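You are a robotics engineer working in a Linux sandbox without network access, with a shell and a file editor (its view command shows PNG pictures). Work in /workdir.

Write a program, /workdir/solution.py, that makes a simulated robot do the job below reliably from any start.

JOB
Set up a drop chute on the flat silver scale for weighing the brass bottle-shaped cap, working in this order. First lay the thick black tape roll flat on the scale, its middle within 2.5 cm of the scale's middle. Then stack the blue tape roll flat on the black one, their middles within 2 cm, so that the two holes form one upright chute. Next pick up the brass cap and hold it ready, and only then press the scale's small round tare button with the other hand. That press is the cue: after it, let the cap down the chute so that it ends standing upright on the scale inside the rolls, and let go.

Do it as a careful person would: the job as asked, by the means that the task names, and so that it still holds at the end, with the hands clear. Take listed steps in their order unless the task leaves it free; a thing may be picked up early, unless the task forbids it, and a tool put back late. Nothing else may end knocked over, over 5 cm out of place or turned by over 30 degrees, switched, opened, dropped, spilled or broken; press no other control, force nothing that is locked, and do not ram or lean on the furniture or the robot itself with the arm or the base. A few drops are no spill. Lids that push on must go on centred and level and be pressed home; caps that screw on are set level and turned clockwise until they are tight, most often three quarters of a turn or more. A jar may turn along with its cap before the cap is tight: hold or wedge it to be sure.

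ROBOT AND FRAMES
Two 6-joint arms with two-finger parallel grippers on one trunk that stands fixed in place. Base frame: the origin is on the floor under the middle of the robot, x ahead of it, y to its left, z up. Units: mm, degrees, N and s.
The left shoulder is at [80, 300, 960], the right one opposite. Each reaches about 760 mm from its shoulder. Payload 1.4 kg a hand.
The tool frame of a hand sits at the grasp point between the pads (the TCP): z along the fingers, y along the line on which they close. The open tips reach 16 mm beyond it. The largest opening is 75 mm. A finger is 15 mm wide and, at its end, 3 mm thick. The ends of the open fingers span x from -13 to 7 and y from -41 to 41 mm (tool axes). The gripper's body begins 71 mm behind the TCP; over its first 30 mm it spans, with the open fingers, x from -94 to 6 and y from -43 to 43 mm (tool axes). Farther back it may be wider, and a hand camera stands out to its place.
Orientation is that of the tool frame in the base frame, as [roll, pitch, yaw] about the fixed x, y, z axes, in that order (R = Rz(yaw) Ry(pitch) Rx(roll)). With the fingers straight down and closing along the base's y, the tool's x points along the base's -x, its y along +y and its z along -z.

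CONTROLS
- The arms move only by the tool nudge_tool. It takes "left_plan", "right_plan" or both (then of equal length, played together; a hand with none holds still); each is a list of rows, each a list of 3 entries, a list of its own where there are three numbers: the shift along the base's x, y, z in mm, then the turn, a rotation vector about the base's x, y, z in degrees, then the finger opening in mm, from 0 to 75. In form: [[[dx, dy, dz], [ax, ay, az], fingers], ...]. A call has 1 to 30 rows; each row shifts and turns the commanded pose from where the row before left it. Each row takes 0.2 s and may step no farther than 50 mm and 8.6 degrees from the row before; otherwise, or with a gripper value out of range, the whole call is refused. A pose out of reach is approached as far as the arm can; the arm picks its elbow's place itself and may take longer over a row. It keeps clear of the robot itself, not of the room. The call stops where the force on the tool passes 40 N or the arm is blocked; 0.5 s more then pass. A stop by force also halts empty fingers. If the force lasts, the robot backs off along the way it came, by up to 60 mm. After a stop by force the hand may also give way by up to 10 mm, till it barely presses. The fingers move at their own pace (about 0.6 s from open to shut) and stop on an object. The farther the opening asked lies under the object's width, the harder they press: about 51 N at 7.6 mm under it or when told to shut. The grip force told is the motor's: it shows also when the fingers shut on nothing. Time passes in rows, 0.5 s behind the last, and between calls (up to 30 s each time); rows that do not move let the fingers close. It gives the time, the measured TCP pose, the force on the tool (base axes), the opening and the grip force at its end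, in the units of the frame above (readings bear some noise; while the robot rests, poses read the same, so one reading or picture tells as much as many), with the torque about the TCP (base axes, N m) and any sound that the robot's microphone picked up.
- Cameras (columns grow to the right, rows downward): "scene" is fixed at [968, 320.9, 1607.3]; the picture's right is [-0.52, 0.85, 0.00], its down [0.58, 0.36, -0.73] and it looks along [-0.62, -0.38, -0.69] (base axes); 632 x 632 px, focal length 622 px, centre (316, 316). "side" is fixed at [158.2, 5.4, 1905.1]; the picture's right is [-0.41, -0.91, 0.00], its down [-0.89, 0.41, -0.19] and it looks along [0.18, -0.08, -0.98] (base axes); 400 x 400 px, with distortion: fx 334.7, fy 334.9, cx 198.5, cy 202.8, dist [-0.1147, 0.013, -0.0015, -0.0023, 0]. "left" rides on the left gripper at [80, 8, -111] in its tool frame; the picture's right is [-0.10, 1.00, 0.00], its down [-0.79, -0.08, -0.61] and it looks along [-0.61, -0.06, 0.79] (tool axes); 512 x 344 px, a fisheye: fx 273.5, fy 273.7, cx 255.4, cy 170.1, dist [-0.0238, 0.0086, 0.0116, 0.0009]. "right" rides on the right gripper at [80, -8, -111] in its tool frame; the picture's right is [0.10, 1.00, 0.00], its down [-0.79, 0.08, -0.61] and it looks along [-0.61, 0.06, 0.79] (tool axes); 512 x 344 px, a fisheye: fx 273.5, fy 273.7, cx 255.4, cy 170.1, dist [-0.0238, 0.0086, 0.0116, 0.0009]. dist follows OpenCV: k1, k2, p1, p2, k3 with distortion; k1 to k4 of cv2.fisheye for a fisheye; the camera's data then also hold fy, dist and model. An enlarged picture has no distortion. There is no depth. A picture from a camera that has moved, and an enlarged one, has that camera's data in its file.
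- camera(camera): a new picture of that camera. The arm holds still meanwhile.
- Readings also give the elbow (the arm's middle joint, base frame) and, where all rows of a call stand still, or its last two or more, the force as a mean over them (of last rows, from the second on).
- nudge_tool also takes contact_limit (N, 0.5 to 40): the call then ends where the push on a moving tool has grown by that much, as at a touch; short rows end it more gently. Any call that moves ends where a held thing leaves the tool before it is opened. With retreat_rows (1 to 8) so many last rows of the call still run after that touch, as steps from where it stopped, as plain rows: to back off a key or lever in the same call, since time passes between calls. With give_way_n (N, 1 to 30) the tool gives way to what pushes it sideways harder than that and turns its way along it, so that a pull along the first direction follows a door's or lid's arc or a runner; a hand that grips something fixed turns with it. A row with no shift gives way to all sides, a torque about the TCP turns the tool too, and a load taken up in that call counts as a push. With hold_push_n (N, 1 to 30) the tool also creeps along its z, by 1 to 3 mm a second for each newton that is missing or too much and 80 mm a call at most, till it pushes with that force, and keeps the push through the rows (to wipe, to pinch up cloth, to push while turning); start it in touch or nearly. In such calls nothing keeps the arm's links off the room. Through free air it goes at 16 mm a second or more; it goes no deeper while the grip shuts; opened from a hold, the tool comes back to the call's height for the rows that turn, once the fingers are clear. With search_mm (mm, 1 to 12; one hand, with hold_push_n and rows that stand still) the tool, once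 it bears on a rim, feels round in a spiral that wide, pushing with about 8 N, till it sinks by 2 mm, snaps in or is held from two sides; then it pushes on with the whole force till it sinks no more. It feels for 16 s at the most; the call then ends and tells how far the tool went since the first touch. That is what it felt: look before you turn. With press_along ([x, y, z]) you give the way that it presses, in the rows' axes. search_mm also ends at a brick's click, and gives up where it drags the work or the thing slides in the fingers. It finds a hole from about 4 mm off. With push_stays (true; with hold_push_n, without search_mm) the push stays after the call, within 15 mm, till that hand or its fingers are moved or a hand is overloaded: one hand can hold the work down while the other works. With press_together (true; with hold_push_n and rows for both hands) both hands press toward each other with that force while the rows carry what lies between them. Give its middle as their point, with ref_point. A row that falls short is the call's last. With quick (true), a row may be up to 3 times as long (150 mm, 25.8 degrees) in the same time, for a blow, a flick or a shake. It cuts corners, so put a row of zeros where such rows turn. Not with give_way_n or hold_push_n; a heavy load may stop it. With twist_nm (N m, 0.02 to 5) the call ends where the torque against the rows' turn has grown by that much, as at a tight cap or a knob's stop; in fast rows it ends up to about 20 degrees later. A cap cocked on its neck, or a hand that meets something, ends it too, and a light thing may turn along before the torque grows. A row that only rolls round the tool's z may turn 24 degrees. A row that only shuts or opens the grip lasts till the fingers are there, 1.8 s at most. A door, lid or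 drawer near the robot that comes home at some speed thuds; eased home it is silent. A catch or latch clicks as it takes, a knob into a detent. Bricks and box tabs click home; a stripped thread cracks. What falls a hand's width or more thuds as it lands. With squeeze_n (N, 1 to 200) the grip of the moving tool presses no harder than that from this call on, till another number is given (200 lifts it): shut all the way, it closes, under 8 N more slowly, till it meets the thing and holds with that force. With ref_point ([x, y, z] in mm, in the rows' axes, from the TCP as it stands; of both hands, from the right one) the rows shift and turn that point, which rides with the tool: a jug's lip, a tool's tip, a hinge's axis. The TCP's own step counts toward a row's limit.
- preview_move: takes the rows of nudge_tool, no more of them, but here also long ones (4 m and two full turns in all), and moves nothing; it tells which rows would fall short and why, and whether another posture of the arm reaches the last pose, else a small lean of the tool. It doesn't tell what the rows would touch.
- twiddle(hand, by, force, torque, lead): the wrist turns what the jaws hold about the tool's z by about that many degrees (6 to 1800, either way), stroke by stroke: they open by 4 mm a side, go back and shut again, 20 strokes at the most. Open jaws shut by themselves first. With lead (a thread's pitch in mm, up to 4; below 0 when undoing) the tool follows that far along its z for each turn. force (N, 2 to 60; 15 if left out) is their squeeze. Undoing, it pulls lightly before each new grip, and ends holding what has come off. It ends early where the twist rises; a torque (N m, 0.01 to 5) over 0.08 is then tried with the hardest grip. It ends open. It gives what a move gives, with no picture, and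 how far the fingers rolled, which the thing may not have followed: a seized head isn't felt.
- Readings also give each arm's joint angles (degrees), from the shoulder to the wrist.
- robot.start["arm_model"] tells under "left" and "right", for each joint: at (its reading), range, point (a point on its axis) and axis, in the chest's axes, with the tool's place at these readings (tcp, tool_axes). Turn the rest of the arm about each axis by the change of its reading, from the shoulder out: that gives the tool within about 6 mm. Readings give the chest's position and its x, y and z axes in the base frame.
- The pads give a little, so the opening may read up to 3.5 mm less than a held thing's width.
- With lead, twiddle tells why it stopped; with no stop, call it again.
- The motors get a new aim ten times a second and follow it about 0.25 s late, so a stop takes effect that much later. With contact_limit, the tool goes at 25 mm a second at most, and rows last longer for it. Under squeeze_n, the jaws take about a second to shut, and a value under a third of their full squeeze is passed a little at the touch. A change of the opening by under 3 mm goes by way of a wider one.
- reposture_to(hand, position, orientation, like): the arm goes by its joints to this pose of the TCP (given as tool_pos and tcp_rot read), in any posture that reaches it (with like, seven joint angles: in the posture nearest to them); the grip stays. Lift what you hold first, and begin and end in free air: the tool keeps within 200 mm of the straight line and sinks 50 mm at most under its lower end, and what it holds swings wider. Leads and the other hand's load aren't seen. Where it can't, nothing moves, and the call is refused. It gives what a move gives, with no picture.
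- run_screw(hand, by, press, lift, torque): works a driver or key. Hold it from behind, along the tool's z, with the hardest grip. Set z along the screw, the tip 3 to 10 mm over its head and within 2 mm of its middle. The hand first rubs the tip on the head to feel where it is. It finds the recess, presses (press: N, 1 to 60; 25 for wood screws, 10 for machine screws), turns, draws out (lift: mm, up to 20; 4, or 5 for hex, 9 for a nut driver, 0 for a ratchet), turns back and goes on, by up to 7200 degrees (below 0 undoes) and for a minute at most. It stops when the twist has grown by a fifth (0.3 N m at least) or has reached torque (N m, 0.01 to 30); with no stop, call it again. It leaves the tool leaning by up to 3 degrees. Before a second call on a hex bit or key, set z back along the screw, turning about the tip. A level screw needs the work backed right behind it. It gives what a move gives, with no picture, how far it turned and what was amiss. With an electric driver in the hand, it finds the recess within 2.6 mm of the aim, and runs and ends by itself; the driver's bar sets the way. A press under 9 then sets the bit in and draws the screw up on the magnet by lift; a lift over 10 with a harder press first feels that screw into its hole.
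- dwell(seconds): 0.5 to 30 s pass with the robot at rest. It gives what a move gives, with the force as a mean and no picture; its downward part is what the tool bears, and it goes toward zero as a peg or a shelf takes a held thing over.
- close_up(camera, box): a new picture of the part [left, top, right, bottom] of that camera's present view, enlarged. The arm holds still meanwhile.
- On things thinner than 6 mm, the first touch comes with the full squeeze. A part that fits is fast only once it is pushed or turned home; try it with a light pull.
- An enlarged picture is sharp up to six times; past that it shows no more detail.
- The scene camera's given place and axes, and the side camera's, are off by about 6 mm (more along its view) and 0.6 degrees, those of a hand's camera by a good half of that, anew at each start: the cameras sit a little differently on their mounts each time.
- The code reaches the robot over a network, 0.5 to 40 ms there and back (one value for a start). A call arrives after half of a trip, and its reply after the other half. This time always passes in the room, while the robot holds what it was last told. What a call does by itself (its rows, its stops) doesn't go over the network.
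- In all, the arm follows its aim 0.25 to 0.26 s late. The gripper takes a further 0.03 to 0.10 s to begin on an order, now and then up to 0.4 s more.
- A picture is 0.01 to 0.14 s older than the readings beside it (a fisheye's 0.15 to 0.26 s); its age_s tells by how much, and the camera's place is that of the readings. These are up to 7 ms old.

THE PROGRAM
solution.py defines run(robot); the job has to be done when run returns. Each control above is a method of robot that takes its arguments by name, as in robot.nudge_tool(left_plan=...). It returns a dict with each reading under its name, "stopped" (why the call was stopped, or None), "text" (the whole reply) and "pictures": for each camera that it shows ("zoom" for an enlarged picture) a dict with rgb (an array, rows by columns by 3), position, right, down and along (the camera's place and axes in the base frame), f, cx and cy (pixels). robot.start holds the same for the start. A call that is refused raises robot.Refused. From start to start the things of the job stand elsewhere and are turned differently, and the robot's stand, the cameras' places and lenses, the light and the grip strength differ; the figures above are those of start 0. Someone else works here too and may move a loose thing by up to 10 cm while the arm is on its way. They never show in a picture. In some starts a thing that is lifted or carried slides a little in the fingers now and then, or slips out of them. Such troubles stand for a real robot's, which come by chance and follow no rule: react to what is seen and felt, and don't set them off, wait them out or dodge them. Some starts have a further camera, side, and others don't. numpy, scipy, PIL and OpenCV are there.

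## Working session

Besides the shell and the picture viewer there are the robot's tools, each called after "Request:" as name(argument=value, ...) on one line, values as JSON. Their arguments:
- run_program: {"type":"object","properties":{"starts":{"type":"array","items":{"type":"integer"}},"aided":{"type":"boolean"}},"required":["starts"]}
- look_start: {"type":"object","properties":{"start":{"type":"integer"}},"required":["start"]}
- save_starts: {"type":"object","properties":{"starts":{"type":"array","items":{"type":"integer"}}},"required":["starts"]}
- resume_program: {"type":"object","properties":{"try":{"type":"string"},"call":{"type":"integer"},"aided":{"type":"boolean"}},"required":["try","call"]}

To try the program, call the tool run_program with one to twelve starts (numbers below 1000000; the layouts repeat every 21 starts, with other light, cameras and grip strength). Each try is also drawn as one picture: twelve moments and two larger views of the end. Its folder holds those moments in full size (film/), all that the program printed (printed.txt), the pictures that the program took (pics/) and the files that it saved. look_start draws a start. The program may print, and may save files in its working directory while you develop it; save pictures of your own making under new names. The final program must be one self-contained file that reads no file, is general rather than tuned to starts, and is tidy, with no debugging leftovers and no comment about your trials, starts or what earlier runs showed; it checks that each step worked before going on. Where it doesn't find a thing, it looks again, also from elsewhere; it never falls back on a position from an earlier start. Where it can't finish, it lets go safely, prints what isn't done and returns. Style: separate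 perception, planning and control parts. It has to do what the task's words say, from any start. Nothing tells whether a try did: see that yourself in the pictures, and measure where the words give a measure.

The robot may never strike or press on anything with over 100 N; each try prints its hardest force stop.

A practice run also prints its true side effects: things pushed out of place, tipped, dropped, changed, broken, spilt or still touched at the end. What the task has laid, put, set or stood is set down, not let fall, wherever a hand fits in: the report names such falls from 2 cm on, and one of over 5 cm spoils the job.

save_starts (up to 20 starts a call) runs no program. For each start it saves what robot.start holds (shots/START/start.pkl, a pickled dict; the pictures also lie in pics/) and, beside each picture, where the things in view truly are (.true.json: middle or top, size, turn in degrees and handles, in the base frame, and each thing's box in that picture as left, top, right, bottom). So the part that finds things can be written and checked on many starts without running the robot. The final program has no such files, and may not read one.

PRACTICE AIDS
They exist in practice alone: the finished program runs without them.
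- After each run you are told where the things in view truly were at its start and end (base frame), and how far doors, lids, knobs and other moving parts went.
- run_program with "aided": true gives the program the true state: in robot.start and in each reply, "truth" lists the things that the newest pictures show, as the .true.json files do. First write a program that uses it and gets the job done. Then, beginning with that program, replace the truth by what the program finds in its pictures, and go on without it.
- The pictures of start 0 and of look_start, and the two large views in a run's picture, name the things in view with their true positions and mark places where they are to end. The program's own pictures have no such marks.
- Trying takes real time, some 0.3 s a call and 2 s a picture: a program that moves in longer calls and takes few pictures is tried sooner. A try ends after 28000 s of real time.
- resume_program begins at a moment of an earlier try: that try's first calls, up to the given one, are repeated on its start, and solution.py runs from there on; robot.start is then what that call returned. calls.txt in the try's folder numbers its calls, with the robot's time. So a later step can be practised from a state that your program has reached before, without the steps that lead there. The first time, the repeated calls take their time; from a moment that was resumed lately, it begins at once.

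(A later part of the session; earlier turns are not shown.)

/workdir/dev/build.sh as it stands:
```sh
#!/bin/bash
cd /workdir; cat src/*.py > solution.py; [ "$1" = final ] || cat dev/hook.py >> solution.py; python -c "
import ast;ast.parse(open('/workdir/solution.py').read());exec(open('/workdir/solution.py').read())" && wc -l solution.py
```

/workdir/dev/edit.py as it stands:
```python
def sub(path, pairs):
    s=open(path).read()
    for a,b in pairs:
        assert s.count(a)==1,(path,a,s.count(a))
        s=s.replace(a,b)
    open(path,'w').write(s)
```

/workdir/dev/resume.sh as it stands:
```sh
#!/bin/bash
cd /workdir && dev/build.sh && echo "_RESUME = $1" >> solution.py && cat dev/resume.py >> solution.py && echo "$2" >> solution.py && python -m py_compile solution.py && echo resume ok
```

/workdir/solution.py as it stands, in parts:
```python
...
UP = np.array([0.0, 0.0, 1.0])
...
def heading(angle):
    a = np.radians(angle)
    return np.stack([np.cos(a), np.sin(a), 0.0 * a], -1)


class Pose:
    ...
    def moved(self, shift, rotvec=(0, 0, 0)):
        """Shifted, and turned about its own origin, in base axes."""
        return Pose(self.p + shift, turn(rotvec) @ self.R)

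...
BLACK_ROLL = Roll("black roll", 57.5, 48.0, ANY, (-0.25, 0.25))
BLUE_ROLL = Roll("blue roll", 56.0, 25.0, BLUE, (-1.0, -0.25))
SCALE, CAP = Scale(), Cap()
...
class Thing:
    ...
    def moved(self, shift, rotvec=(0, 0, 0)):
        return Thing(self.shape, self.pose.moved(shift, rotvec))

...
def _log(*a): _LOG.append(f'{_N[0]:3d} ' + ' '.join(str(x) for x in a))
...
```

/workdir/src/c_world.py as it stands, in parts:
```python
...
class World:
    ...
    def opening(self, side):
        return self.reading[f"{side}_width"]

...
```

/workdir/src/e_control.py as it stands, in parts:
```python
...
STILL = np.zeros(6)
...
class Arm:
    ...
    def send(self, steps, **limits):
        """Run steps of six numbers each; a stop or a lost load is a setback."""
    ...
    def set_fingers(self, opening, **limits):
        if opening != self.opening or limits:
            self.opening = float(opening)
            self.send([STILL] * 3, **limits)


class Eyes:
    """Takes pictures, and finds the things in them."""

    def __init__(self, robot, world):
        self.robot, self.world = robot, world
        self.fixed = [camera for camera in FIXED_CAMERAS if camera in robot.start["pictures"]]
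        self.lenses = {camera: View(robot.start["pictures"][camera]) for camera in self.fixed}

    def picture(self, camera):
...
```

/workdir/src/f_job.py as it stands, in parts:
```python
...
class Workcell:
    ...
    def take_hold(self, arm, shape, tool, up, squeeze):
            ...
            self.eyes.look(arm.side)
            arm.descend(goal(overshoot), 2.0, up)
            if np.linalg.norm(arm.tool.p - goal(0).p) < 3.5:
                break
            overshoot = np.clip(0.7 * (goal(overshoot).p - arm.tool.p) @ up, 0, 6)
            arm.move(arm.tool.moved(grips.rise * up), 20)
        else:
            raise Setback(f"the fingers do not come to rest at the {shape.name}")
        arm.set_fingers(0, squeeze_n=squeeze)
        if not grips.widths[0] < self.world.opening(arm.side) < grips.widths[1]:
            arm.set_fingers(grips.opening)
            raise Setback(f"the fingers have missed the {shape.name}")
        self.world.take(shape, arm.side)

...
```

View /workdir/runs/026_start10/film.png

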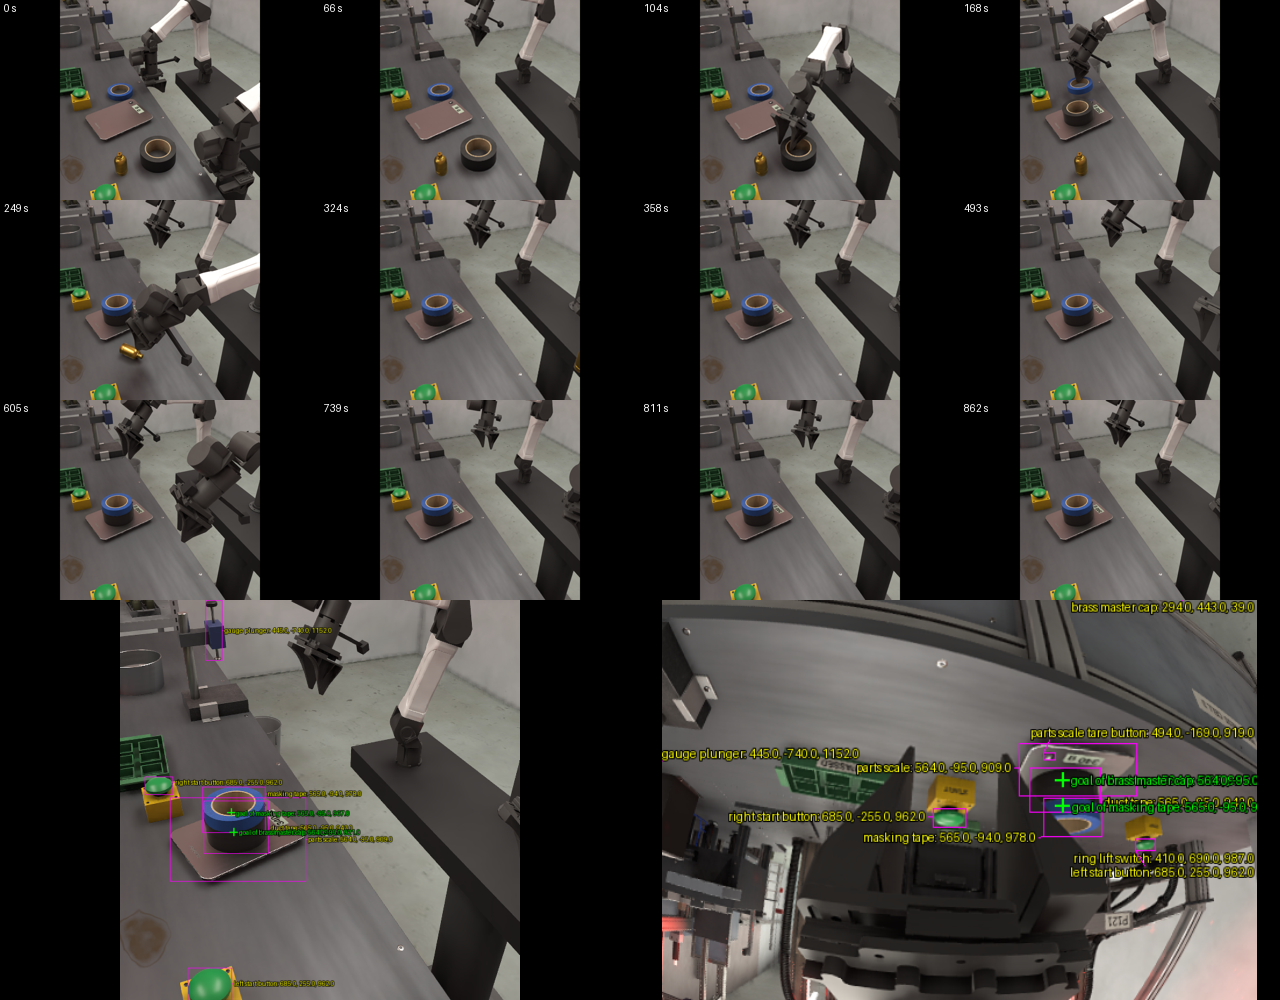

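```bash
cd /workdir && cat > /tmp/e.py <<'EOF'
import sys; sys.path.insert(0,'dev')
from edit import sub
sub('src/e_control.py', [
("""            self.send([STILL] * 3, **limits)

""", """            self.send([STILL] * 3, **limits)

    def shut(self, squeeze):
        \"\"\"Shut the fingers and give their opening.  A stop, as by a thing that shifts, doesn't mean they are empty.\"\"\"
        for _ in range(3):
            with contextlib.suppress(Setback):
                self.set_fingers(0, squeeze_n=squeeze)
                break
        return self.world.opening(self.side)

"""),
])
sub('src/f_job.py', [
("""        arm.set_fingers(0, squeeze_n=squeeze)
        if not grips.widths[0] < self.world.opening(arm.side) < grips.widths[1]:
""", """        if not grips.widths[0] < arm.shut(squeeze) < grips.widths[1]:
"""),
])
EOF
python /tmp/e.py; grep -n "^186 \|^194 " runs/026_start10/log.txt | cut -c1-100; dev/resume.sh "('026_start10',194,['black roll','blue roll'])"; sed -n 192,196p runs/026_start10/calls.txt
```

```text
210:186 t289 l 3 cmd [0.0 0.0 0.0] lag [-1.9 -0.8 -0.7] F [1 -1 -1] w 40.0 39.9  
211:186 == survey
214:194 LOOK scene   b0:0.97 b1:0.84 blu:1.00 sca:0.97 bra:0.82 
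215:194 == stand_cap_up
216:194 -- pick_lying_cap left cost 0.46 at [641 155 925] az 16 tilt 48 roll 0 0.2s
217:194 -- pick_lying_cap right cost inf at [654 165 924] az -127 tilt 54 roll -40 0.1s
218:194 == take_hold left brass cap
1955 solution.py
resume ok
192 290.8 s camera
193 295.5 s close_up
194 295.7 s camera
195 300.9 s nudge_tool
196 300.9 s camera
```

Request:
resume_program(try="026_start10", call=193)

```text
start 10: the program ran to its end; ended at 501 s after 138 calls; force stops 0; side effects: none; picture: runs/027_start10/film.png
truly, at the start (base frame, mm): duct tape middle [497.0, 145.0, 924.0], turned -85.0 degrees; parts scale middle [564.0, -95.0, 909.0], turned -76.0 degrees; masking tape middle [512.0, -278.0, 912.0], turned -85.0 degrees; brass master cap middle [619.0, 151.0, 939.0], turned 33.0 degrees; parts scale tare button middle [494.0, -169.0, 919.0], slid to -0.0 (shut 0.0, open 2.0); right start button middle [685.0, -255.0, 962.0], slid to -0.0 (shut 0.0, open 4.0); left start button middle [685.0, 255.0, 962.0], slid to -0.0 (shut 0.0, open 4.0); pocket tray middle [718.0, -460.0, 915.0], turned -93.0 degrees
truly, at the end (base frame, mm): duct tape middle [565.0, -95.0, 942.0], turned -108.0 degrees; parts scale middle [564.0, -95.0, 909.0], turned -76.0 degrees; masking tape middle [565.0, -94.0, 978.0], turned -70.0 degrees; brass master cap middle [565.0, -96.0, 957.0], turned 7.0 degrees; parts scale tare button middle [494.0, -169.0, 919.0], slid to -0.0 (shut 0.0, open 2.0); ring lift switch middle [410.0, 690.0, 987.0], turned to 0.0 degrees (shut 0.0, open 60.0); gauge plunger middle [445.0, -740.0, 1152.0], slid to -0.0 (shut 0.0, open 32.0); left start button middle [685.0, 255.0, 962.0], slid to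 -0.0 (shut 0.0, open 4.0); right start button middle [685.0, -255.0, 962.0], slid to -0.0 (shut 0.0, open 4.0)
truly, parts that move: parts scale tare button slides from 0 (shut) to 2 (open) mm: -0 at the start, -0 to 2 on the way, -0 at the end; right start button slides from 0 (shut) to 4 (open) mm: -0 at the start, -0 to -0 on the way, -0 at the end; left start button slides from 0 (shut) to 4 (open) mm: -0 at the start, -0 to -0 on the way, -0 at the end; gauge plunger slides from 0 (shut) to 32 (open) mm: -0 at the start, -0 to -0 on the way, -0 at the end; ring lift switch turns from 0 (shut) to 60 (open) degrees: 0 at the start, 0 to 0 on the way, 0 at the end
Setback: the brass cap has slipped out of the fingers.
Done: the cap stands upright in the chute on the tared scale.
calls 138 real 452
```

```bash
cd /workdir && grep -v "^ *[0-9]* -- place" runs/027_start10/log.txt | cut -c1-200 | sed -n 1,75p
```

```text
  0 == survey
  1 LOOK scene   b0:0.97 b1:0.84 blu:1.00 sca:0.97 bra:0.83 
  1 == stand_cap_up
  1 -- pick_lying_cap left cost 0.46 at [641 155 925] az 16 tilt 48 roll 0 0.1s
  1 -- pick_lying_cap right cost inf at [654 165 924] az -127 tilt 54 roll -40 0.0s
  1 == take_hold left brass cap
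  2 t301 l 21 cmd [350.2 -195.1 -99.9] lag [-0.8 -0.1 5.5] F [-7 4 -2] w 40.0 39.9  
  3 LOOK scene   b0:0.97 b1:0.84 bra:0.80 
  5 LOOK left   b1:0.95 bra:0.97 corr [1.3 -0.0 0.9 0.1 -0.0 -0.0]
  6 t304 l 8 cmd [-0.5 -0.5 -21.6] lag [-1.3 -0.1 -5.8] F [1 -0 -1] w 40.0 39.9  
  7 t306 l 7 cmd [1.4 0.1 -7.8] lag [0.7 -0.5 -1.7] F [2 -0 1] w 40.0 39.9  
  8 LOOK scene   b0:0.95 b1:0.84 bra:0.98 
 10 LOOK left   b1:0.92 bra:0.93 corr [0.0 -0.2 -0.4 -0.0 -0.0 -0.1]
 11 t310 l 8 cmd [-0.6 1.0 -15.3] lag [-0.7 -0.2 -7.2] F [5 -2 -1] w 40.0 39.9  
 12 t311 l 6 cmd [0.7 0.2 -2.0] lag [0.8 0.2 -0.5] F [9 -3 -1] w 40.0 39.9  
 14 LOOK left   b1:0.90 bra:0.85 corr [0.4 -0.3 -0.6 -0.1 0.2 -0.2]
 15 t316 l 3 cmd [0.0 0.0 0.0] lag [1.6 0.3 3.8] F [5 -2 0] w 0.0 14.7 {'squeeze_n': 6} 
 16 t319 l 15 cmd [0.2 -0.1 85.3] lag [-5.7 0.4 -4.3] F [-3 1 -2] w 0.0 14.4  
 17 t322 l 14 cmd [-0.8 -1.5 2.0] lag [-1.4 -1.0 -12.9] F [2 -1 -2] w 0.0 14.4  
 18 t324 l 8 cmd [0.1 -0.0 13.0] lag [0.5 0.5 11.4] F [-7 0 -5] w 0.0 14.4  
 19 t326 l 3 cmd [0.0 0.0 0.0] lag [0.3 -0.5 -6.1] F [-1 0 -2] w 0.0 13.8 {'squeeze_n': 200} 
 21 -- sight_swung  left True 0.4s
 21 == put_aside left
 21 == set_down left
 22 t332 l 14 cmd [-24.5 -8.9 7.7] lag [-0.4 1.5 -9.1] F [8 -2 -0] w 0.0 13.8  
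 23 t334 l 6 cmd [-0.0 0.0 9.2] lag [0.6 -0.0 1.5] F [-2 1 -4] w 0.0 13.8  
 24 LOOK scene   b0:0.95 b1:0.84 blu:1.00 bra:0.91 
 26 LOOK left   b0:0.98 b1:0.96 blu:0.88 bra:0.92 corr [0.0 0.0 -0.5 0.1 0.1 0.2]
 27 t337 l 7 cmd [1.1 -1.4 -6.4] lag [-0.3 0.7 -1.7] F [7 -1 -0] w 0.0 13.8  
 28 t339 l 7 cmd [0.3 -0.8 -11.3] lag [-0.7 -0.1 1.1] F [6 -1 -0] w 0.0 13.8  
 29 t341 l 5 cmd [0.7 0.1 -6.2] lag [-1.2 0.2 1.7] F [-0 1 -3] w 0.0 13.8  
 31 LOOK left   b0:0.95 b1:0.98 blu:0.88 bra:0.93 corr [0.1 -0.4 -0.2 -0.0 0.0 -0.1]
 32 t343 l 5 cmd [1.3 0.0 -7.2] lag [-0.2 -0.3 6.4] F [1 -1 -1] w 0.0 13.8  
 33 t345 l 5 cmd [0.2 0.3 -6.8] lag [-0.6 -0.2 4.1] F [2 -0 0] w 0.0 13.8  
 34 t346 l 5 cmd [0.6 0.2 -5.0] lag [-1.4 0.4 0.1] F [-2 -0 -2] w 0.0 13.8  
 35 t348 l 6 cmd [1.4 -0.4 -6.1] lag [0.0 -0.1 4.0] F [-0 1 0] w 0.0 13.8  
 36 t350 l 4 cmd [-3.2 0.9 -7.5] lag [3.8 -1.1 6.3] F [-1 1 0] w 0.0 13.8  
 37 t351 l 3 cmd [0.0 0.0 0.0] lag [3.0 -1.1 3.1] F [0 0 -0] w 40.0 39.6  
 38 t353 l 10 cmd [-0.0 0.0 50.1] lag [1.2 -0.3 5.1] F [-6 2 -2] w 40.0 39.6  
 39 LOOK scene   b0:0.97 b1:0.84 bra:0.89 
 41 LOOK left   b0:0.74 b1:0.85 bra:0.84 corr [0.5 -0.1 0.7 -0.1 -0.1 0.0]
 42 t359 l 19 cmd [-328.8 207.1 34.4] lag [3.8 2.0 -5.3] F [2 0 2] w 40.0 39.6  
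 42 == survey
 43 LOOK scene   b0:0.97 b1:0.80 blu:1.00 sca:0.97 bra:0.88 
 43 -- touch right cost 0.19 at [488 -175 937] az 23 tilt 40 roll 0 0.6s
 43 -- touch left cost 0.26 at [486 -168 935] az -34 tilt 55 roll 0 0.3s
 43 -- pick left brass cap cost 0.19 at [615 146 979] az -8 tilt 65 roll -0 0.1s
 43 -- pick right brass cap cost 0.36 at [616 141 978] az 38 tilt 70 roll -0 0.1s
 43 == take_hold left brass cap
 44 t365 l 19 cmd [320.8 -207.7 -43.2] lag [-7.3 -0.9 0.3] F [-3 1 -1] w 40.0 39.6  
 45 LOOK scene   b0:0.95 b1:0.96 blu:1.00 bra:0.84 
 47 LOOK left   b1:0.95 blu:0.88 bra:0.80 corr [-0.1 0.5 0.2 -0.1 0.0 0.1]
 48 t368 l 8 cmd [7.6 0.3 -18.2] lag [3.3 -0.8 8.0] F [0 -0 2] w 40.0 39.6  
 49 t370 l 6 cmd [-3.3 0.8 -13.2] lag [1.1 0.3 -0.0] F [-1 1 1] w 40.0 39.6  
 50 t372 l 5 cmd [-1.1 -0.3 -6.5] lag [-0.1 0.8 1.4] F [1 -0 2] w 40.0 39.6  
 51 LOOK scene   b0:0.98 b1:0.84 blu:1.00 bra:0.88 
 53 LOOK left   b1:0.96 blu:0.99 bra:0.98 corr [-0.4 -0.5 -0.0 -0.0 -0.0 -0.1]
 54 t375 l 7 cmd [0.6 -0.4 -16.3] lag [0.1 -0.0 -1.2] F [1 0 2] w 40.0 39.6  
 55 t377 l 6 cmd [-0.1 0.0 -7.7] lag [-0.4 -0.5 0.7] F [-0 -0 2] w 40.0 39.6  
 56 t378 l 4 cmd [0.4 0.5 -2.4] lag [-0.1 -0.0 -0.8] F [0 0 2] w 40.0 39.6  
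 58 LOOK left   b1:0.92 bla:0.80 bra:0.83 corr [-0.2 0.1 0.1 -0.0 0.0 0.1]
 59 t380 l 3 cmd [0.0 0.0 0.0] lag [-0.1 -0.1 -0.5] F [-0 1 2] w 0.0 13.8 {'squeeze_n': 200} 
 60 t383 l 8 cmd [-0.2 0.1 34.9] lag [-6.4 1.3 -32.3] F [-2 0 -4] w 0.0 13.8  
 61 t385 l 8 cmd [-0.2 0.0 32.1] lag [6.0 -1.4 1.8] F [1 -1 -1] w 0.0 0.0  {'stopped': 'stopped in row 8 (left hand): the held thing left the tool; the commanded pose is now the measured one'}
 61 == clear_hands
 62 t387 l 7 cmd [-0.1 0.0 25.8] lag [1.4 0.2 -4.3] F [-1 1 -2] w 0.0 0.0  
 63 t391 l 19 cmd [-325.4 205.4 46.9] lag [1.1 -0.5 4.6] F [-0 -0 -2] w 0.0 0.0  
 64 t393 l 3 cmd [0.0 0.0 0.0] lag [-0.3 -0.3 -0.1] F [-0 0 -1] w 40.0 39.9  
 64 == survey
 70 == find_again brass cap
 71 -- find  brass cap True 12.6s
 72 LOOK scene   b0:0.95 b1:0.84 blu:1.00 sca:0.97 bra:0.87 
 72 -- touch right cost 0.19 at [488 -175 937] az 23 tilt 40 roll 0 0.5s
 72 -- touch left cost 0.26 at [486 -168 935] az -34 tilt 55 roll 0 0.2s
 72 -- pick left brass cap cost 0.19 at [605 148 979] az -8 tilt 65 roll -0 0.1s
```

```bash
cd /workdir && cat > dev/belief.py <<'EOF'


# ---- development scenario: a wrong belief, as if the thing had been moved
import os as _os
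_dice = np.random.default_rng(int.from_bytes(_os.urandom(4), 'little'))
_TODO = {'set_down': [[SCALE], [BLACK_ROLL]], 'press_tare': [[SCALE, BLACK_ROLL, BLUE_ROLL]]}
def _perturb(name):
    inner = getattr(Job, name)
    def outer(self, *a, **k):
        if _TODO[name]:
            shapes = _TODO[name].pop(0); w = self.world
            shift = _dice.uniform(30, 70) * heading(_dice.uniform(90, 270)); ang = _dice.uniform(-20, 20)
            for s in shapes: w.origins[s] = w.origins[s].moved(shift, ang * UP)
            print('SHIFT', [s.name for s in shapes], shift.round(), round(ang)); _log('!! SHIFT', [s.name for s in shapes], shift.round(), round(ang))
        return inner(self, *a, **k)
    setattr(Job, name, outer)
_perturb('set_down'); _perturb('press_tare')
EOF
dev/build.sh && cat dev/belief.py >> solution.py && python -m py_compile solution.py && echo ok
```

```text
1955 solution.py
ok
```

Request:
run_program(starts=[1,6,15,17,19])

```text
start 1: the program ran to its end; ended at 629 s after 416 calls; force stops 0; side effects: none; picture: runs/028_start1/film.png
truly, at the start (base frame, mm): duct tape middle [551.0, 209.0, 924.0], turned -71.0 degrees; parts scale middle [520.0, 29.0, 909.0], turned -90.0 degrees; masking tape middle [525.0, -161.0, 912.0], turned 85.0 degrees; brass master cap middle [672.0, 138.0, 939.0], turned -89.0 degrees; parts scale tare button middle [434.0, -26.0, 919.0], slid to -0.0 (shut 0.0, open 2.0); pocket tray middle [718.0, -260.0, 915.0], turned -93.0 degrees; left start button middle [685.0, 455.0, 962.0], slid to -0.0 (shut 0.0, open 4.0)
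truly, at the end (base frame, mm): duct tape middle [522.0, 29.0, 942.0], turned -90.0 degrees; parts scale middle [520.0, 29.0, 909.0], turned -90.0 degrees; masking tape middle [523.0, 29.0, 978.0], turned 106.0 degrees; brass master cap middle [523.0, 28.0, 957.0], turned -105.0 degrees; parts scale tare button middle [434.0, -26.0, 919.0], slid to -0.0 (shut 0.0, open 2.0); gauge plunger middle [445.0, -540.0, 1152.0], slid to -0.0 (shut 0.0, open 32.0); left start button middle [685.0, 455.0, 962.0], slid to -0.0 (shut 0.0, open 4.0)
truly, parts that move: parts scale tare button slides from 0 (shut) to 2 (open) mm: -0 at the start, -0 to 2 on the way, -0 at the end; left start button slides from 0 (shut) to 4 (open) mm: -0 at the start, -0 to -0 on the way, -0 at the end; gauge plunger slides from 0 (shut) to 32 (open) mm: -0 at the start, -0 to -0 on the way, -0 at the end; right start button slides from 0 (shut) to 4 (open) mm: -0 at the start, -0 to -0 on the way, -0 at the end
SHIFT ['scale'] [-54.  38.   0.] -10
SHIFT ['black roll'] [-62. -25.   0.] -11
SHIFT ['scale', 'black roll', 'blue roll'] [-33.  53.   0.] -17
Setback: the scale has moved.
Setback: the black roll has moved.
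Setback: the blue roll has moved.
Done: the cap stands upright in the chute on the tared scale.
calls 416 real 1685

start 6: the program ran to its end; ended at 941 s after 593 calls; force stops 1, the hardest at 40 N; side effects: none; picture: runs/028_start6/film.png
truly, at the start (base frame, mm): duct tape middle [433.0, 470.0, 924.0], turned 135.0 degrees; parts scale middle [421.0, 186.0, 909.0], turned 12.0 degrees; masking tape middle [389.0, -147.0, 912.0], turned 158.0 degrees; brass master cap middle [594.0, 440.0, 939.0], turned -38.0 degrees; parts scale tare button middle [493.0, 113.0, 919.0], slid to -0.0 (shut 0.0, open 2.0); gauge plunger middle [395.0, -740.0, 1152.0], slid to -0.0 (shut 0.0, open 32.0); left start button middle [635.0, 255.0, 962.0], slid to -0.0 (shut 0.0, open 4.0); count button middle [240.0, 690.0, 984.0], slid to -0.0 (shut 0.0, open 4.0); ring lift switch middle [360.0, 690.0, 987.0], turned to 0.0 degrees (shut 0.0, open 60.0)
truly, at the end (base frame, mm): duct tape middle [422.0, 185.0, 942.0], turned 82.0 degrees; parts scale middle [421.0, 186.0, 909.0], turned 12.0 degrees; masking tape middle [423.0, 185.0, 978.0], turned 167.0 degrees; brass master cap middle [424.0, 185.0, 957.0], turned -68.0 degrees; parts scale tare button middle [493.0, 113.0, 919.0], slid to -0.0 (shut 0.0, open 2.0); count button middle [240.0, 690.0, 984.0], slid to -0.0 (shut 0.0, open 4.0); ring lift switch middle [360.0, 690.0, 987.0], turned to 0.0 degrees (shut 0.0, open 60.0); left start button middle [635.0, 255.0, 962.0], slid to -0.0 (shut 0.0, open 4.0); right start button middle [635.0, -255.0, 962.0], slid to -0.0 (shut 0.0, open 4.0); gauge plunger middle [395.0, -740.0, 1152.0], slid to -0.0 (shut 0.0, open 32.0); park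 button middle [240.0, 760.0, 984.0], slid to -0.0 (shut 0.0, open 4.0); pocket tray middle [668.0, -460.0, 915.0], turned -93.0 degrees; red light switch middle [360.0, 790.0, 987.0], turned to 60.0 degrees (shut 0.0, open 60.0)
truly, parts that move: parts scale tare button slides from 0 (shut) to 2 (open) mm: -0 at the start, -0 to 2 on the way, -0 at the end; gauge plunger slides from 0 (shut) to 32 (open) mm: -0 at the start, -0 to -0 on the way, -0 at the end; left start button slides from 0 (shut) to 4 (open) mm: -0 at the start, -0 to -0 on the way, -0 at the end; count button slides from 0 (shut) to 4 (open) mm: -0 at the start, -0 to -0 on the way, -0 at the end; ring lift switch turns from 0 (shut) to 60 (open) degrees: 0 at the start, 0 to 0 on the way, 0 at the end; park button slides from 0 (shut) to 4 (open) mm: -0 at the start, -0 to -0 on the way, -0 at the end; red light switch turns from 0 (shut) to 60 (open) degrees: 60 at the start, 60 to 60 on the way, 60 at the end; right start button slides from 0 (shut) to 4 (open) mm: -0 at the start, -0 to -0 on the way, -0 at the end
SHIFT ['scale'] [-37. -52.   0.] -4
SHIFT ['black roll'] [-36. -23.   0.] -11
Setback: the left hand was stopped in row 5 (left hand): the force on the tool passed its limit at 40 N (the readings are from after the stop); the commanded pose is now the measured one.
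Setback: the left hand was stopped in row 6 (left hand): the arm was blocked (hand on something outside); the commanded pose is now the measured one.
Setback: the black roll has moved.
SHIFT ['scale', 'black roll', 'blue roll'] [-47. -29.   0.] 9
Setback: the scale has moved.
Setback: the black roll has moved.
Done: the cap stands upright in the chute on the tared scale.
calls 593 real 2562

start 15: the program ran to its end; ended at 1388 s after 827 calls; force stops 17, the hardest at 40 N; side effects: none; picture: runs/028_start15/film.png
truly, at the start (base frame, mm): duct tape middle [518.0, 34.0, 924.0], turned 178.0 degrees; parts scale middle [491.0, -198.0, 909.0], turned -87.0 degrees; masking tape middle [556.0, -446.0, 912.0], turned -93.0 degrees; brass master cap middle [644.0, -37.0, 939.0], turned 90.0 degrees; parts scale tare button middle [408.0, -257.0, 919.0], slid to -0.0 (shut 0.0, open 2.0); right start button middle [685.0, -305.0, 962.0], slid to -0.0 (shut 0.0, open 4.0); left start button middle [685.0, 205.0, 962.0], slid to -0.0 (shut 0.0, open 4.0)
truly, at the end (base frame, mm): duct tape middle [491.0, -197.0, 942.0], turned 154.0 degrees; parts scale middle [491.0, -198.0, 909.0], turned -87.0 degrees; masking tape middle [515.0, -12.0, 912.0], turned 16.0 degrees; brass master cap middle [549.0, -353.0, 939.0], turned 72.0 degrees; parts scale tare button middle [408.0, -257.0, 919.0], slid to -0.0 (shut 0.0, open 2.0); right start button middle [685.0, -305.0, 962.0], slid to -0.0 (shut 0.0, open 4.0); pocket tray middle [715.0, -499.0, 915.0], turned -94.0 degrees; scouring sponge middle [890.0, -307.0, 916.0]; count button middle [290.0, 640.0, 984.0], slid to -0.0 (shut 0.0, open 4.0); ring lift switch middle [410.0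, 640.0, 987.0], turned to 0.0 degrees (shut 0.0, open 60.0); red light switch middle [410.0, 740.0, 987.0], turned to 60.0 degrees (shut 0.0, open 60.0); left start button middle [685.0, 205.0, 962.0], slid to -0.0 (shut 0.0, open 4.0)
truly, parts that move: parts scale tare button slides from 0 (shut) to 2 (open) mm: -0 at the start, -0 to -0 on the way, -0 at the end; right start button slides from 0 (shut) to 4 (open) mm: -0 at the start, -0 to -0 on the way, -0 at the end; left start button slides from 0 (shut) to 4 (open) mm: -0 at the start, -0 to -0 on the way, -0 at the end; ring lift switch turns from 0 (shut) to 60 (open) degrees: 0 at the start, 0 to 0 on the way, 0 at the end; red light switch turns from 0 (shut) to 60 (open) degrees: 60 at the start, 60 to 60 on the way, 60 at the end; count button slides from 0 (shut) to 4 (open) mm: -0 at the start, -0 to -0 on the way, -0 at the end; park button slides from 0 (shut) to 4 (open) mm: -0 at the start, -0 to -0 on the way, -0 at the end; gauge plunger slides from 0 (shut) to 32 (open) mm: -0 at the start, -0 to -0 on the way, -0 at the end
ter the stop); the commanded pose is now the measured one.
Setback: the right hand was stopped in row 5 (right hand): the force on the tool passed its limit at 40 N (the readings are from after the stop); the commanded pose is now the measured one.
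Setback: the right hand was stopped in row 4 (right hand): the force on the tool passed its limit at 40 N (the readings are from after the stop); the commanded pose is now the measured one.
Setback: the right hand was stopped in row 7 (right hand): the force on the tool passed its limit at 40 N (the readings are from after the stop); the commanded pose is now the measured one.
Setback: the right hand was stopped in row 4 (right hand): the force on the tool passed its limit at 40 N (the readings are from after the stop); the commanded pose is now the measured one.
Setback: the right hand was stopped in row 6 (right hand): the force on the tool passed its limit at 40 N (the readings are from after the stop); the commanded pose is now the measured one.
Setback: the right hand was stopped in row 5 (right hand): the force on the tool passed its limit at 40 N (the readings are from after the stop); the commanded pose is now the measured one.
Setback: the right hand was stopped in row 7 (right hand): the force on the tool passed its limit at 40 N (the readings are from after the stop); the commanded pose is now the measured one.
Setback: the right hand was stopped in row 6 (right hand): the force on the tool passed its limit at 40 N (the readings are from after the stop); the commanded pose is now the measured one.
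Setback: the right hand was stopped in row 6 (right hand): the force on the tool passed its limit at 40 N (the readings are from after the stop); the commanded pose is now the measured one.
Setback: the right hand was stopped in row 9 (right hand): the force on the tool passed its limit at 40 N (the readings are from after the stop); the commanded pose is now the measured one.
Setback: the right hand was stopped in row 6 (right hand): the force on the tool passed its limit at 40 N (the readings are from after the stop); the commanded pose is now the measured one.
Setback: the right hand was stopped in row 6 (right hand): the force on the tool passed its limit at 40 N (the readings are from after the stop); the commanded pose is now the measured one.
Not done: laying the black roll on the scale; stacking the blue roll on the black one; taring the scale and letting the cap down the chute.
calls 827 real 3598

start 17: the program ran to its end; ended at 480 s after 339 calls; force stops 0; side effects: none; picture: runs/028_start17/film.png
truly, at the start (base frame, mm): duct tape middle [379.0, 234.0, 924.0], turned -97.0 degrees; parts scale middle [464.0, -12.0, 909.0], turned -87.0 degrees; masking tape middle [503.0, -316.0, 912.0], turned 180.0 degrees; brass master cap middle [682.0, 45.0, 939.0], turned 145.0 degrees; parts scale tare button middle [381.0, -71.0, 919.0], slid to -0.0 (shut 0.0, open 2.0); gauge plunger middle [395.0, -690.0, 1152.0], slid to -0.0 (shut 0.0, open 32.0); left start button middle [635.0, 305.0, 962.0], slid to -0.0 (shut 0.0, open 4.0); ring lift switch middle [360.0, 740.0, 987.0], turned to 0.0 degrees (shut 0.0, open 60.0)
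truly, at the end (base frame, mm): duct tape middle [463.0, -12.0, 942.0], turned -107.0 degrees; parts scale middle [464.0, -12.0, 909.0], turned -87.0 degrees; masking tape middle [466.0, -11.0, 978.0], turned -140.0 degrees; brass master cap middle [465.0, -12.0, 957.0], turned 136.0 degrees; parts scale tare button middle [381.0, -71.0, 919.0], slid to -0.0 (shut 0.0, open 2.0); gauge plunger middle [395.0, -690.0, 1152.0], slid to -0.0 (shut 0.0, open 32.0); left start button middle [635.0, 305.0, 962.0], slid to -0.0 (shut 0.0, open 4.0); count button middle [240.0, 740.0, 984.0], slid to -0.0 (shut 0.0, open 4.0); ring lift switch middle [360.0, 740.0, 987.0], turned to 0.0 degrees (shut 0.0, open 60.0); right start button middle [635.0, -205.0, 962.0], slid to -0.0 (shut 0.0, open 4.0); pocket tray middle [668.0, -410.0, 915.0], turned -93.0 degrees
truly, parts that move: parts scale tare button slides from 0 (shut) to 2 (open) mm: -0 at the start, -0 to 2 on the way, -0 at the end; gauge plunger slides from 0 (shut) to 32 (open) mm: -0 at the start, -0 to -0 on the way, -0 at the end; left start button slides from 0 (shut) to 4 (open) mm: -0 at the start, -0 to -0 on the way, -0 at the end; ring lift switch turns from 0 (shut) to 60 (open) degrees: 0 at the start, 0 to 0 on the way, 0 at the end; right start button slides from 0 (shut) to 4 (open) mm: -0 at the start, -0 to -0 on the way, -0 at the end; count button slides from 0 (shut) to 4 (open) mm: -0 at the start, -0 to -0 on the way, -0 at the end
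Setback: the black roll has moved.
SHIFT ['scale'] [-16.  51.   0.] -10
SHIFT ['black roll'] [-33.  48.   0.] -2
SHIFT ['scale', 'black roll', 'blue roll'] [-34.  24.   0.] -1
Setback: the scale has moved.
Done: the cap stands upright in the chute on the tared scale.
calls 339 real 1275

start 19: the program ran to its end; ended at 1132 s after 662 calls; force stops 1, the hardest at 42 N; side effects: duct tape tipped; duct tape doesn't lie flat; picture: runs/028_start19/film.png
truly, at the start (base frame, mm): duct tape middle [404.0, 456.0, 924.0], turned 15.0 degrees; parts scale middle [485.0, 163.0, 909.0], turned -89.0 degrees; masking tape middle [422.0, -55.0, 912.0], turned -109.0 degrees; brass master cap middle [583.0, 364.0, 939.0], turned -90.0 degrees; parts scale tare button middle [399.0, 107.0, 919.0], slid to -0.0 (shut 0.0, open 2.0); count button middle [240.0, 690.0, 984.0], slid to -0.0 (shut 0.0, open 4.0); ring lift switch middle [360.0, 690.0, 987.0], turned to 0.0 degrees (shut 0.0, open 60.0); park button middle [240.0, 760.0, 984.0], slid to -0.0 (shut 0.0, open 4.0); gauge plunger middle [395.0, -740.0, 1152.0], slid to -0.0 (shut 0.0, open 32.0); red light switch middle [360.0, 790.0, 987.0], turned to 60.0 degrees (shut 0.0, open 60.0); left start button middle [635.0, 255.0, 962.0], slid to -0.0 (shut 0.0, open 4.0)
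truly, at the end (base frame, mm): duct tape middle [360.0, 211.0, 958.0], turned 8.0 degrees; parts scale middle [501.0, 135.0, 909.0], turned -71.0 degrees; masking tape middle [424.0, 398.0, 912.0], turned -146.0 degrees; brass master cap middle [566.0, 324.0, 939.0], turned -94.0 degrees; parts scale tare button middle [438.0, 55.0, 919.0], slid to -0.0 (shut 0.0, open 2.0); count button middle [240.0, 690.0, 984.0], slid to -0.0 (shut 0.0, open 4.0); ring lift switch middle [360.0, 690.0, 987.0], turned to 0.0 degrees (shut 0.0, open 60.0); left start button middle [635.0, 255.0, 962.0], slid to -0.0 (shut 0.0, open 4.0); right start button middle [635.0, -255.0, 962.0], slid to -0.0 (shut 0.0, open 4.0); gauge plunger middle [395.0, -740.0, 1152.0], slid to -0.0 (shut 0.0, open 32.0); park button middle [240.0, 760.0, 984.0], slid to -0.0 (shut 0.0, open 4.0); pocket tray middle [668.0, -460.0, 915.0], turned -93.0 degrees; red light switch middle [360.0, 790.0, 987.0], turned to 60.0 degrees (shut 0.0, open 60.0)
truly, parts that move: parts scale tare button slides from 0 (shut) to 2 (open) mm: -0 at the start, -0 to -0 on the way, -0 at the end; count button slides from 0 (shut) to 4 (open) mm: -0 at the start, -0 to -0 on the way, -0 at the end; ring lift switch turns from 0 (shut) to 60 (open) degrees: 0 at the start, 0 to 0 on the way, 0 at the end; park button slides from 0 (shut) to 4 (open) mm: -0 at the start, -0 to -0 on the way, -0 at the end; gauge plunger slides from 0 (shut) to 32 (open) mm: -0 at the start, -0 to -0 on the way, -0 at the end; red light switch turns from 0 (shut) to 60 (open) degrees: 60 at the start, 60 to 60 on the way, 60 at the end; left start button slides from 0 (shut) to 4 (open) mm: -0 at the start, -0 to -0 on the way, -0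 at the end; right start button slides from 0 (shut) to 4 (open) mm: -0 at the start, -0 to -0 on the way, -0 at the end
SHIFT ['scale'] [-50.  35.   0.] -18
SHIFT ['black roll'] [-21. -37.   0.] -17
SHIFT ['scale', 'black roll', 'blue roll'] [-37.  -2.   0.] 11
Setback: the scale has moved.
Setback: the left hand was stopped in row 8 (left hand): the arm was blocked (hand on something outside); the commanded pose is now the measured one.
Setback: the fingers have missed the black roll.
Setback: the left hand was stopped in row 8 (left hand): the arm was blocked (hand on something outside); the commanded pose is now the measured one.
Setback: the left hand was stopped in row 8 (left hand): the arm was blocked (hand on something outside); the commanded pose is now the measured one.
Setback: the left hand was stopped in row 8 (left hand): the arm was blocked (hand on something outside); the commanded pose is now the measured one.
Setback: the left hand was stopped in row 6 (left hand): the force on the tool passed its limit at 42 N (the readings are from after the stop); the commanded pose is now the measured one.
Setback: no grip reaches the black roll.
Setback: no grip reaches the black roll.
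Setback: no grip reaches the black roll.
Setback: no grip reaches the black roll.
Setback: no grip reaches the black roll.
Not done: laying the black roll on the scale; stacking the blue roll on the black one; taring the scale and letting the cap down the chute.
calls 662 real 3071
```

```bash
cd /workdir && awk '/SHIFT/{f=1} f' runs/028_start15/log.txt | grep -v "^ *[0-9]* t[0-9]\|-- place\|-- pick" | cut -c1-190 | head -90
```

```text
 37 !! SHIFT ['scale'] [-28. -23.   0.] 9
 37 == set_down right scale
 39 LOOK scene   b0:0.89 b1:0.90 blu:0.98 bla:0.98 bra:0.88 sca:0.00 
 41 LOOK right   b1:0.97 bla:1.00 bra:0.93 corr [-0.2 0.6 0.3 0.3 -0.0 0.2]
 43 LOOK scene zoom  blu:1.00 bla:1.00 bra:0.85 sca:0.00 
 43 LOOK side zoom  blu:0.98 bla:0.80 
 47 == find_again scale
 48 -- find  scale True 8.4s
 50 LOOK scene   b0:0.89 b1:0.90 blu:0.98 bla:1.00 bra:0.85 sca:0.99 
 52 LOOK right   b0:0.89 b1:0.95 bla:0.97 bra:0.99 corr [0.2 -0.3 0.2 0.0 -0.0 -0.2]
 58 LOOK right   b0:0.96 b1:0.97 bla:0.93 bra:1.00 corr [0.0 -0.1 0.1 -0.0 -0.0 -0.1]
 64 LOOK scene   b0:0.89 b1:0.90 blu:0.98 bla:0.92 bra:0.85 sca:1.00 
 66 LOOK right   b0:0.91 b1:0.95 bla:0.99 bra:0.97 corr [0.3 0.2 0.0 -0.1 -0.1 0.1]
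 67 == survey
 68 LOOK scene   b0:0.89 b1:0.88 blu:0.98 bla:0.94 bra:0.87 sca:0.97 
 68 == take_hold right blue roll
 70 LOOK scene   b0:0.89 b1:0.88 blu:0.99 bla:0.90 bra:0.86 sca:0.93 
 72 LOOK right   b0:0.94 blu:1.00 corr [1.5 2.6 0.4 0.3 -0.1 -0.1]
 76 LOOK scene   b0:0.89 b1:0.88 blu:1.00 bla:0.89 bra:0.85 sca:0.93 
 78 LOOK right   b0:0.95 blu:1.00 corr [0.3 -0.7 -0.4 0.1 -0.1 -0.1]
 83 LOOK right   b0:0.91 blu:0.98 corr [-0.1 -0.7 -0.1 0.1 -0.1 -0.0]
 87 LOOK scene   b0:0.89 b1:0.88 blu:0.99 bla:0.88 bra:0.85 sca:0.94 
 89 LOOK right   b0:0.95 blu:0.99 corr [-0.3 -0.1 -0.6 -0.0 0.0 -0.0]
 89 !! SHIFT ['black roll'] [-18.  31.   0.] 11
 89 == set_down right black roll
 91 LOOK scene   b0:0.88 b1:0.86 blu:1.00 bla:0.00 bra:0.86 sca:0.95 
 93 LOOK right   b0:0.87 b1:0.96 blu:0.98 bla:0.00 corr [0.1 -0.6 0.4 -0.2 -0.0 -0.1]
 95 LOOK scene zoom  blu:1.00 bla:0.00 sca:0.67 
 95 LOOK side zoom  blu:0.95 bla:0.00 sca:0.85 
 99 == find_again black roll
100 -- find  black roll True 40.8s
102 LOOK scene   b0:0.89 b1:0.88 blu:1.00 bra:0.85 sca:0.98 bla:0.92 
104 LOOK right   b0:0.95 b1:0.98 blu:0.98 bra:0.83 bla:0.00 corr [0.0 0.6 -0.0 0.0 -0.0 0.2]
106 LOOK scene zoom  blu:1.00 sca:0.83 bla:0.67 
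106 LOOK side zoom  blu:1.00 sca:0.86 bla:0.89>[7 20 0] 
110 == find_again black roll
113 -- find  black roll True 63.6s
125 LOOK right   b0:0.97 b1:0.98 blu:0.99 bra:0.86 sca:0.73 corr [0.3 -0.6 1.9 0.3 -0.4 -0.2]
137 !! set_down right black roll Setback('the right hand was stopped in row 1 (right hand): the force on the tool passed its limit at 40 N (the readings are from after the stop); the command
137 == clear_hands
139 == survey
140 LOOK scene   b0:0.89 b1:0.88 blu:0.00 bra:0.87 sca:0.94 
142 LOOK scene zoom  blu:0.00 sca:0.75 
142 LOOK side zoom  blu:0.00 sca:0.92 
144 == find_again blue roll
145 -- find  blue roll True 35.4s
145 == shift blue roll
145 == take_hold right blue roll
147 LOOK scene   b0:0.89 b1:0.86 bra:0.87 sca:0.93 bla:0.87>[3 16 0] blu:0.70 
149 LOOK right   b0:0.91 bra:0.96 blu:0.96>[13 28 15] corr [-0.4 -2.1 -2.2 -0.1 -0.3 -0.4]
149 !! take_hold right blue roll Mishap('the blue roll has moved')
149 !! shift blue roll Mishap('the blue roll has moved')
149 == clear_hands
150 == survey
151 LOOK scene   b0:0.89 b1:0.88 bra:0.85 sca:0.96 bla:0.83 blu:0.91 
151 == shift blue roll
151 == take_hold right blue roll
153 LOOK scene   b0:0.89 b1:0.88 bra:0.83 sca:0.94 bla:0.82 blu:0.91 
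155 LOOK right   b0:0.94 blu:0.95 corr [-0.6 -0.3 -0.3 -0.0 -0.1 -0.0]
159 LOOK scene   b0:0.89 b1:0.88 bra:0.86 sca:0.93 bla:0.78 blu:0.91 
161 LOOK right   b0:0.89 sca:0.93 blu:0.94 corr [-0.2 -0.4 -0.0 -0.0 -0.1 0.1]
167 LOOK right   b0:0.91 bra:0.93 blu:0.92 corr [0.1 -0.4 -0.3 0.2 -0.1 -0.1]
169 LOOK scene   b0:0.89 b1:0.88 bra:0.85 sca:0.93 bla:0.81 blu:0.91 
171 LOOK right   b0:0.94 sca:0.93 blu:0.93 corr [-0.5 1.4 -0.5 0.2 0.0 0.1]
175 LOOK scene   b0:0.88 b1:0.88 bra:0.88 sca:0.92 bla:0.85 blu:0.91 
177 LOOK right   b0:0.89 sca:0.90 blu:0.93 corr [0.2 -0.9 0.7 -0.2 -0.0 -0.0]
182 LOOK right   b0:0.89 bra:0.89 sca:0.73 blu:0.91 corr [0.0 -0.4 -0.3 -0.0 0.0 -0.1]
186 LOOK scene   b0:0.89 b1:0.88 bra:0.85 sca:0.97 bla:0.89 blu:0.57 
188 LOOK right   sca:0.86 blu:0.83 corr [-0.7 0.5 1.0 0.1 -0.3 -0.1]
188 == set_down right
190 LOOK scene   b0:0.89 b1:0.86 bra:0.85 sca:0.93 bla:0.93 blu:0.99 
192 LOOK right   b0:0.94 blu:0.95 corr [0.4 0.8 -0.4 0.1 0.0 0.2]
197 LOOK right   b0:0.90 blu:0.96 corr [0.1 0.1 -0.0 0.0 0.0 0.0]
204 LOOK scene   b0:0.89 b1:0.86 bra:0.84 sca:0.93 bla:0.93 blu:0.99 
206 LOOK right   b0:0.96 blu:1.00 corr [0.4 0.3 -0.8 0.1 0.0 -0.0]
207 == clear_hands
207 == survey
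208 LOOK scene   b0:0.89 b1:0.86 bra:0.84 sca:0.96 bla:0.94 blu:0.99 
208 == take_hold right black roll
210 LOOK scene   b0:0.89 b1:0.88 bra:0.86 sca:0.96 bla:0.94 blu:0.99 
212 LOOK right   b0:0.94 b1:0.95 bra:0.53 bla:0.00 blu:0.98 corr [0.8 -0.8 1.3 -0.1 -0.2 -0.2]
214 LOOK scene zoom  sca:0.82 bla:0.00 
214 LOOK side zoom  sca:0.90 bla:0.94>[8 19 1] 
218 == find_again black roll
219 -- find  black roll True 40.8s
229 LOOK scene   b0:0.89 b1:0.88 bra:0.87 sca:0.97 blu:0.99 bla:0.84 
231 LOOK right   b0:0.81 b1:0.97 bra:0.00 blu:0.85 bla:0.00 corr [0.7 0.4 1.9 0.0 -0.3 0.2]
233 LOOK scene zoom  sca:0.84 bla:0.00 
233 LOOK side zoom  sca:0.91 bla:0.92>[8 19 1] 
237 == find_again black roll
```

```bash
cd /workdir && awk '/SHIFT/{f=1} f' runs/028_start6/log.txt | grep -v "^ *[0-9]* t[0-9]\|-- place\|-- pick" | cut -c1-170 | head -60
```

```text
 35 !! SHIFT ['scale'] [-37. -52.   0.] -4
 35 == set_down left scale
 37 LOOK scene   b0:0.98 b1:0.96 blu:0.98 bla:0.88 bra:0.84 sca:0.00 
 39 LOOK left   b0:0.97 b1:0.95 blu:0.78 bla:0.99 corr [-0.4 0.0 -1.3 0.4 0.2 -0.0]
 41 LOOK scene zoom  bla:0.96 sca:0.00 
 41 LOOK side zoom  bla:0.79 sca:0.00 
 45 == find_again scale
 46 -- find  scale True 10.0s
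 48 LOOK scene   b0:0.98 b1:0.99 blu:0.98 bla:0.93 bra:0.86 sca:0.93 
 50 LOOK left   b1:0.95 blu:0.79 bla:0.98 sca:0.82 corr [-0.4 -0.5 0.4 -0.0 0.0 -0.3]
 55 LOOK left   b1:0.95 blu:0.71 bla:0.96 sca:0.69 corr [0.2 0.1 0.2 0.1 -0.1 0.1]
 61 LOOK scene   b0:0.98 b1:0.96 blu:0.98 bla:0.95 bra:0.89 sca:0.81 
 63 LOOK left   b0:0.93 b1:0.95 blu:0.86 bla:0.98 sca:0.88 corr [0.2 0.1 -0.2 0.1 -0.0 0.1]
 64 == survey
 65 LOOK scene   b0:0.97 b1:0.96 blu:0.99 bla:0.96 bra:0.89 sca:0.75 
 65 == take_hold left blue roll
 67 LOOK scene   b0:0.97 b1:0.98 blu:0.99 bla:0.97 bra:0.88 sca:0.82 
 69 LOOK left   b1:0.97 blu:0.99 corr [1.7 0.8 -2.8 0.4 0.1 0.0]
 73 LOOK scene   b0:0.97 b1:0.96 blu:0.99 bla:0.97 bra:0.90 sca:0.82 
 75 LOOK left   b1:0.95 blu:0.98 corr [-0.2 -0.4 -0.2 0.1 -0.1 -0.0]
 80 LOOK left   b1:0.97 blu:0.93 corr [-0.6 -0.4 -0.2 0.1 -0.1 -0.1]
 84 LOOK scene   b0:0.97 b1:0.97 blu:0.98 bla:0.97 bra:0.88 sca:0.81 
 86 LOOK left   b1:0.91 blu:0.95 corr [-0.1 0.3 -0.1 0.1 0.1 -0.0]
 86 !! SHIFT ['black roll'] [-36. -23.   0.] -11
 86 == set_down left black roll
 88 LOOK scene   b0:0.95 b1:0.96 blu:0.96 bla:0.00 bra:0.88 sca:0.86 
 90 LOOK left   b0:0.91 b1:0.97 blu:0.84 bla:0.00 corr [-0.5 -0.1 0.4 -0.1 -0.0 -0.1]
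 92 LOOK scene zoom  blu:1.00 bla:0.00 sca:0.84 
 92 LOOK side zoom  blu:0.96 sca:0.71 
 96 == find_again black roll
 97 -- find  black roll True 41.4s
 99 LOOK scene   b0:0.98 b1:0.98 blu:0.96 bra:0.88 sca:0.80 bla:0.90 
101 LOOK left   b1:0.95 blu:0.87 sca:0.77 bla:0.00 corr [-0.1 -0.0 0.6 -0.0 -0.1 -0.1]
103 LOOK scene zoom  blu:0.99 sca:0.72 bla:0.86 
103 LOOK side zoom  blu:0.92 sca:0.85 
107 == find_again black roll
108 -- find  black roll True 52.1s
120 LOOK left   b1:0.98 blu:0.86 sca:0.81 corr [1.0 0.6 1.9 -0.0 -0.3 0.2]
130 !! set_down left black roll Setback('the left hand was stopped in row 5 (left hand): the force on the tool passed its limit at 40 N (the readings are from after the s
130 == clear_hands
133 LOOK scene   b0:0.97 b1:0.99 blu:0.96 bra:0.88 sca:0.82 bla:0.85 
135 LOOK left   b1:0.94 blu:0.85 sca:0.79 bla:0.00 corr [-0.2 0.3 -0.8 0.2 0.2 0.1]
135 == put_aside left
135 == set_down left
137 LOOK scene   b0:0.99 b1:0.96 blu:0.98 bra:0.89 sca:0.75 bla:0.96 
139 LOOK left   blu:0.93 corr [0.2 0.3 -0.2 0.0 0.1 0.0]
144 LOOK left   blu:0.91 corr [0.0 0.0 -0.0 -0.0 0.0 -0.0]
151 LOOK scene   b0:0.97 b1:0.98 blu:0.99 bra:0.84 sca:0.76 bla:0.96 
153 LOOK left   b1:0.92 blu:0.97 corr [-0.2 0.2 -0.8 0.2 0.0 0.0]
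154 == survey
155 LOOK scene   b0:0.99 b1:0.95 blu:0.99 bra:0.93 sca:0.74 bla:0.96 
155 == take_hold left black roll
157 LOOK scene   b0:0.98 b1:0.99 blu:0.99 bra:0.88 sca:0.84 bla:0.98 
159 LOOK left   b0:0.00 b1:0.95 blu:0.90 bla:0.00 corr [-0.1 0.5 0.2 -0.0 -0.1 0.0]
161 LOOK scene zoom  sca:0.75 bla:0.00 
161 LOOK side zoom  sca:0.93 bla:0.87>[16 -0 1] 
165 == find_again black roll
166 -- find  black roll True 43.3s
170 LOOK scene   b0:0.97 b1:0.99 blu:0.98 bra:0.85 sca:0.89 bla:0.98 
172 LOOK left   b0:0.54 b1:0.97 blu:0.83 sca:0.68 bla:0.00 corr [-0.0 0.3 0.4 -0.0 0.0 -0.1]
```

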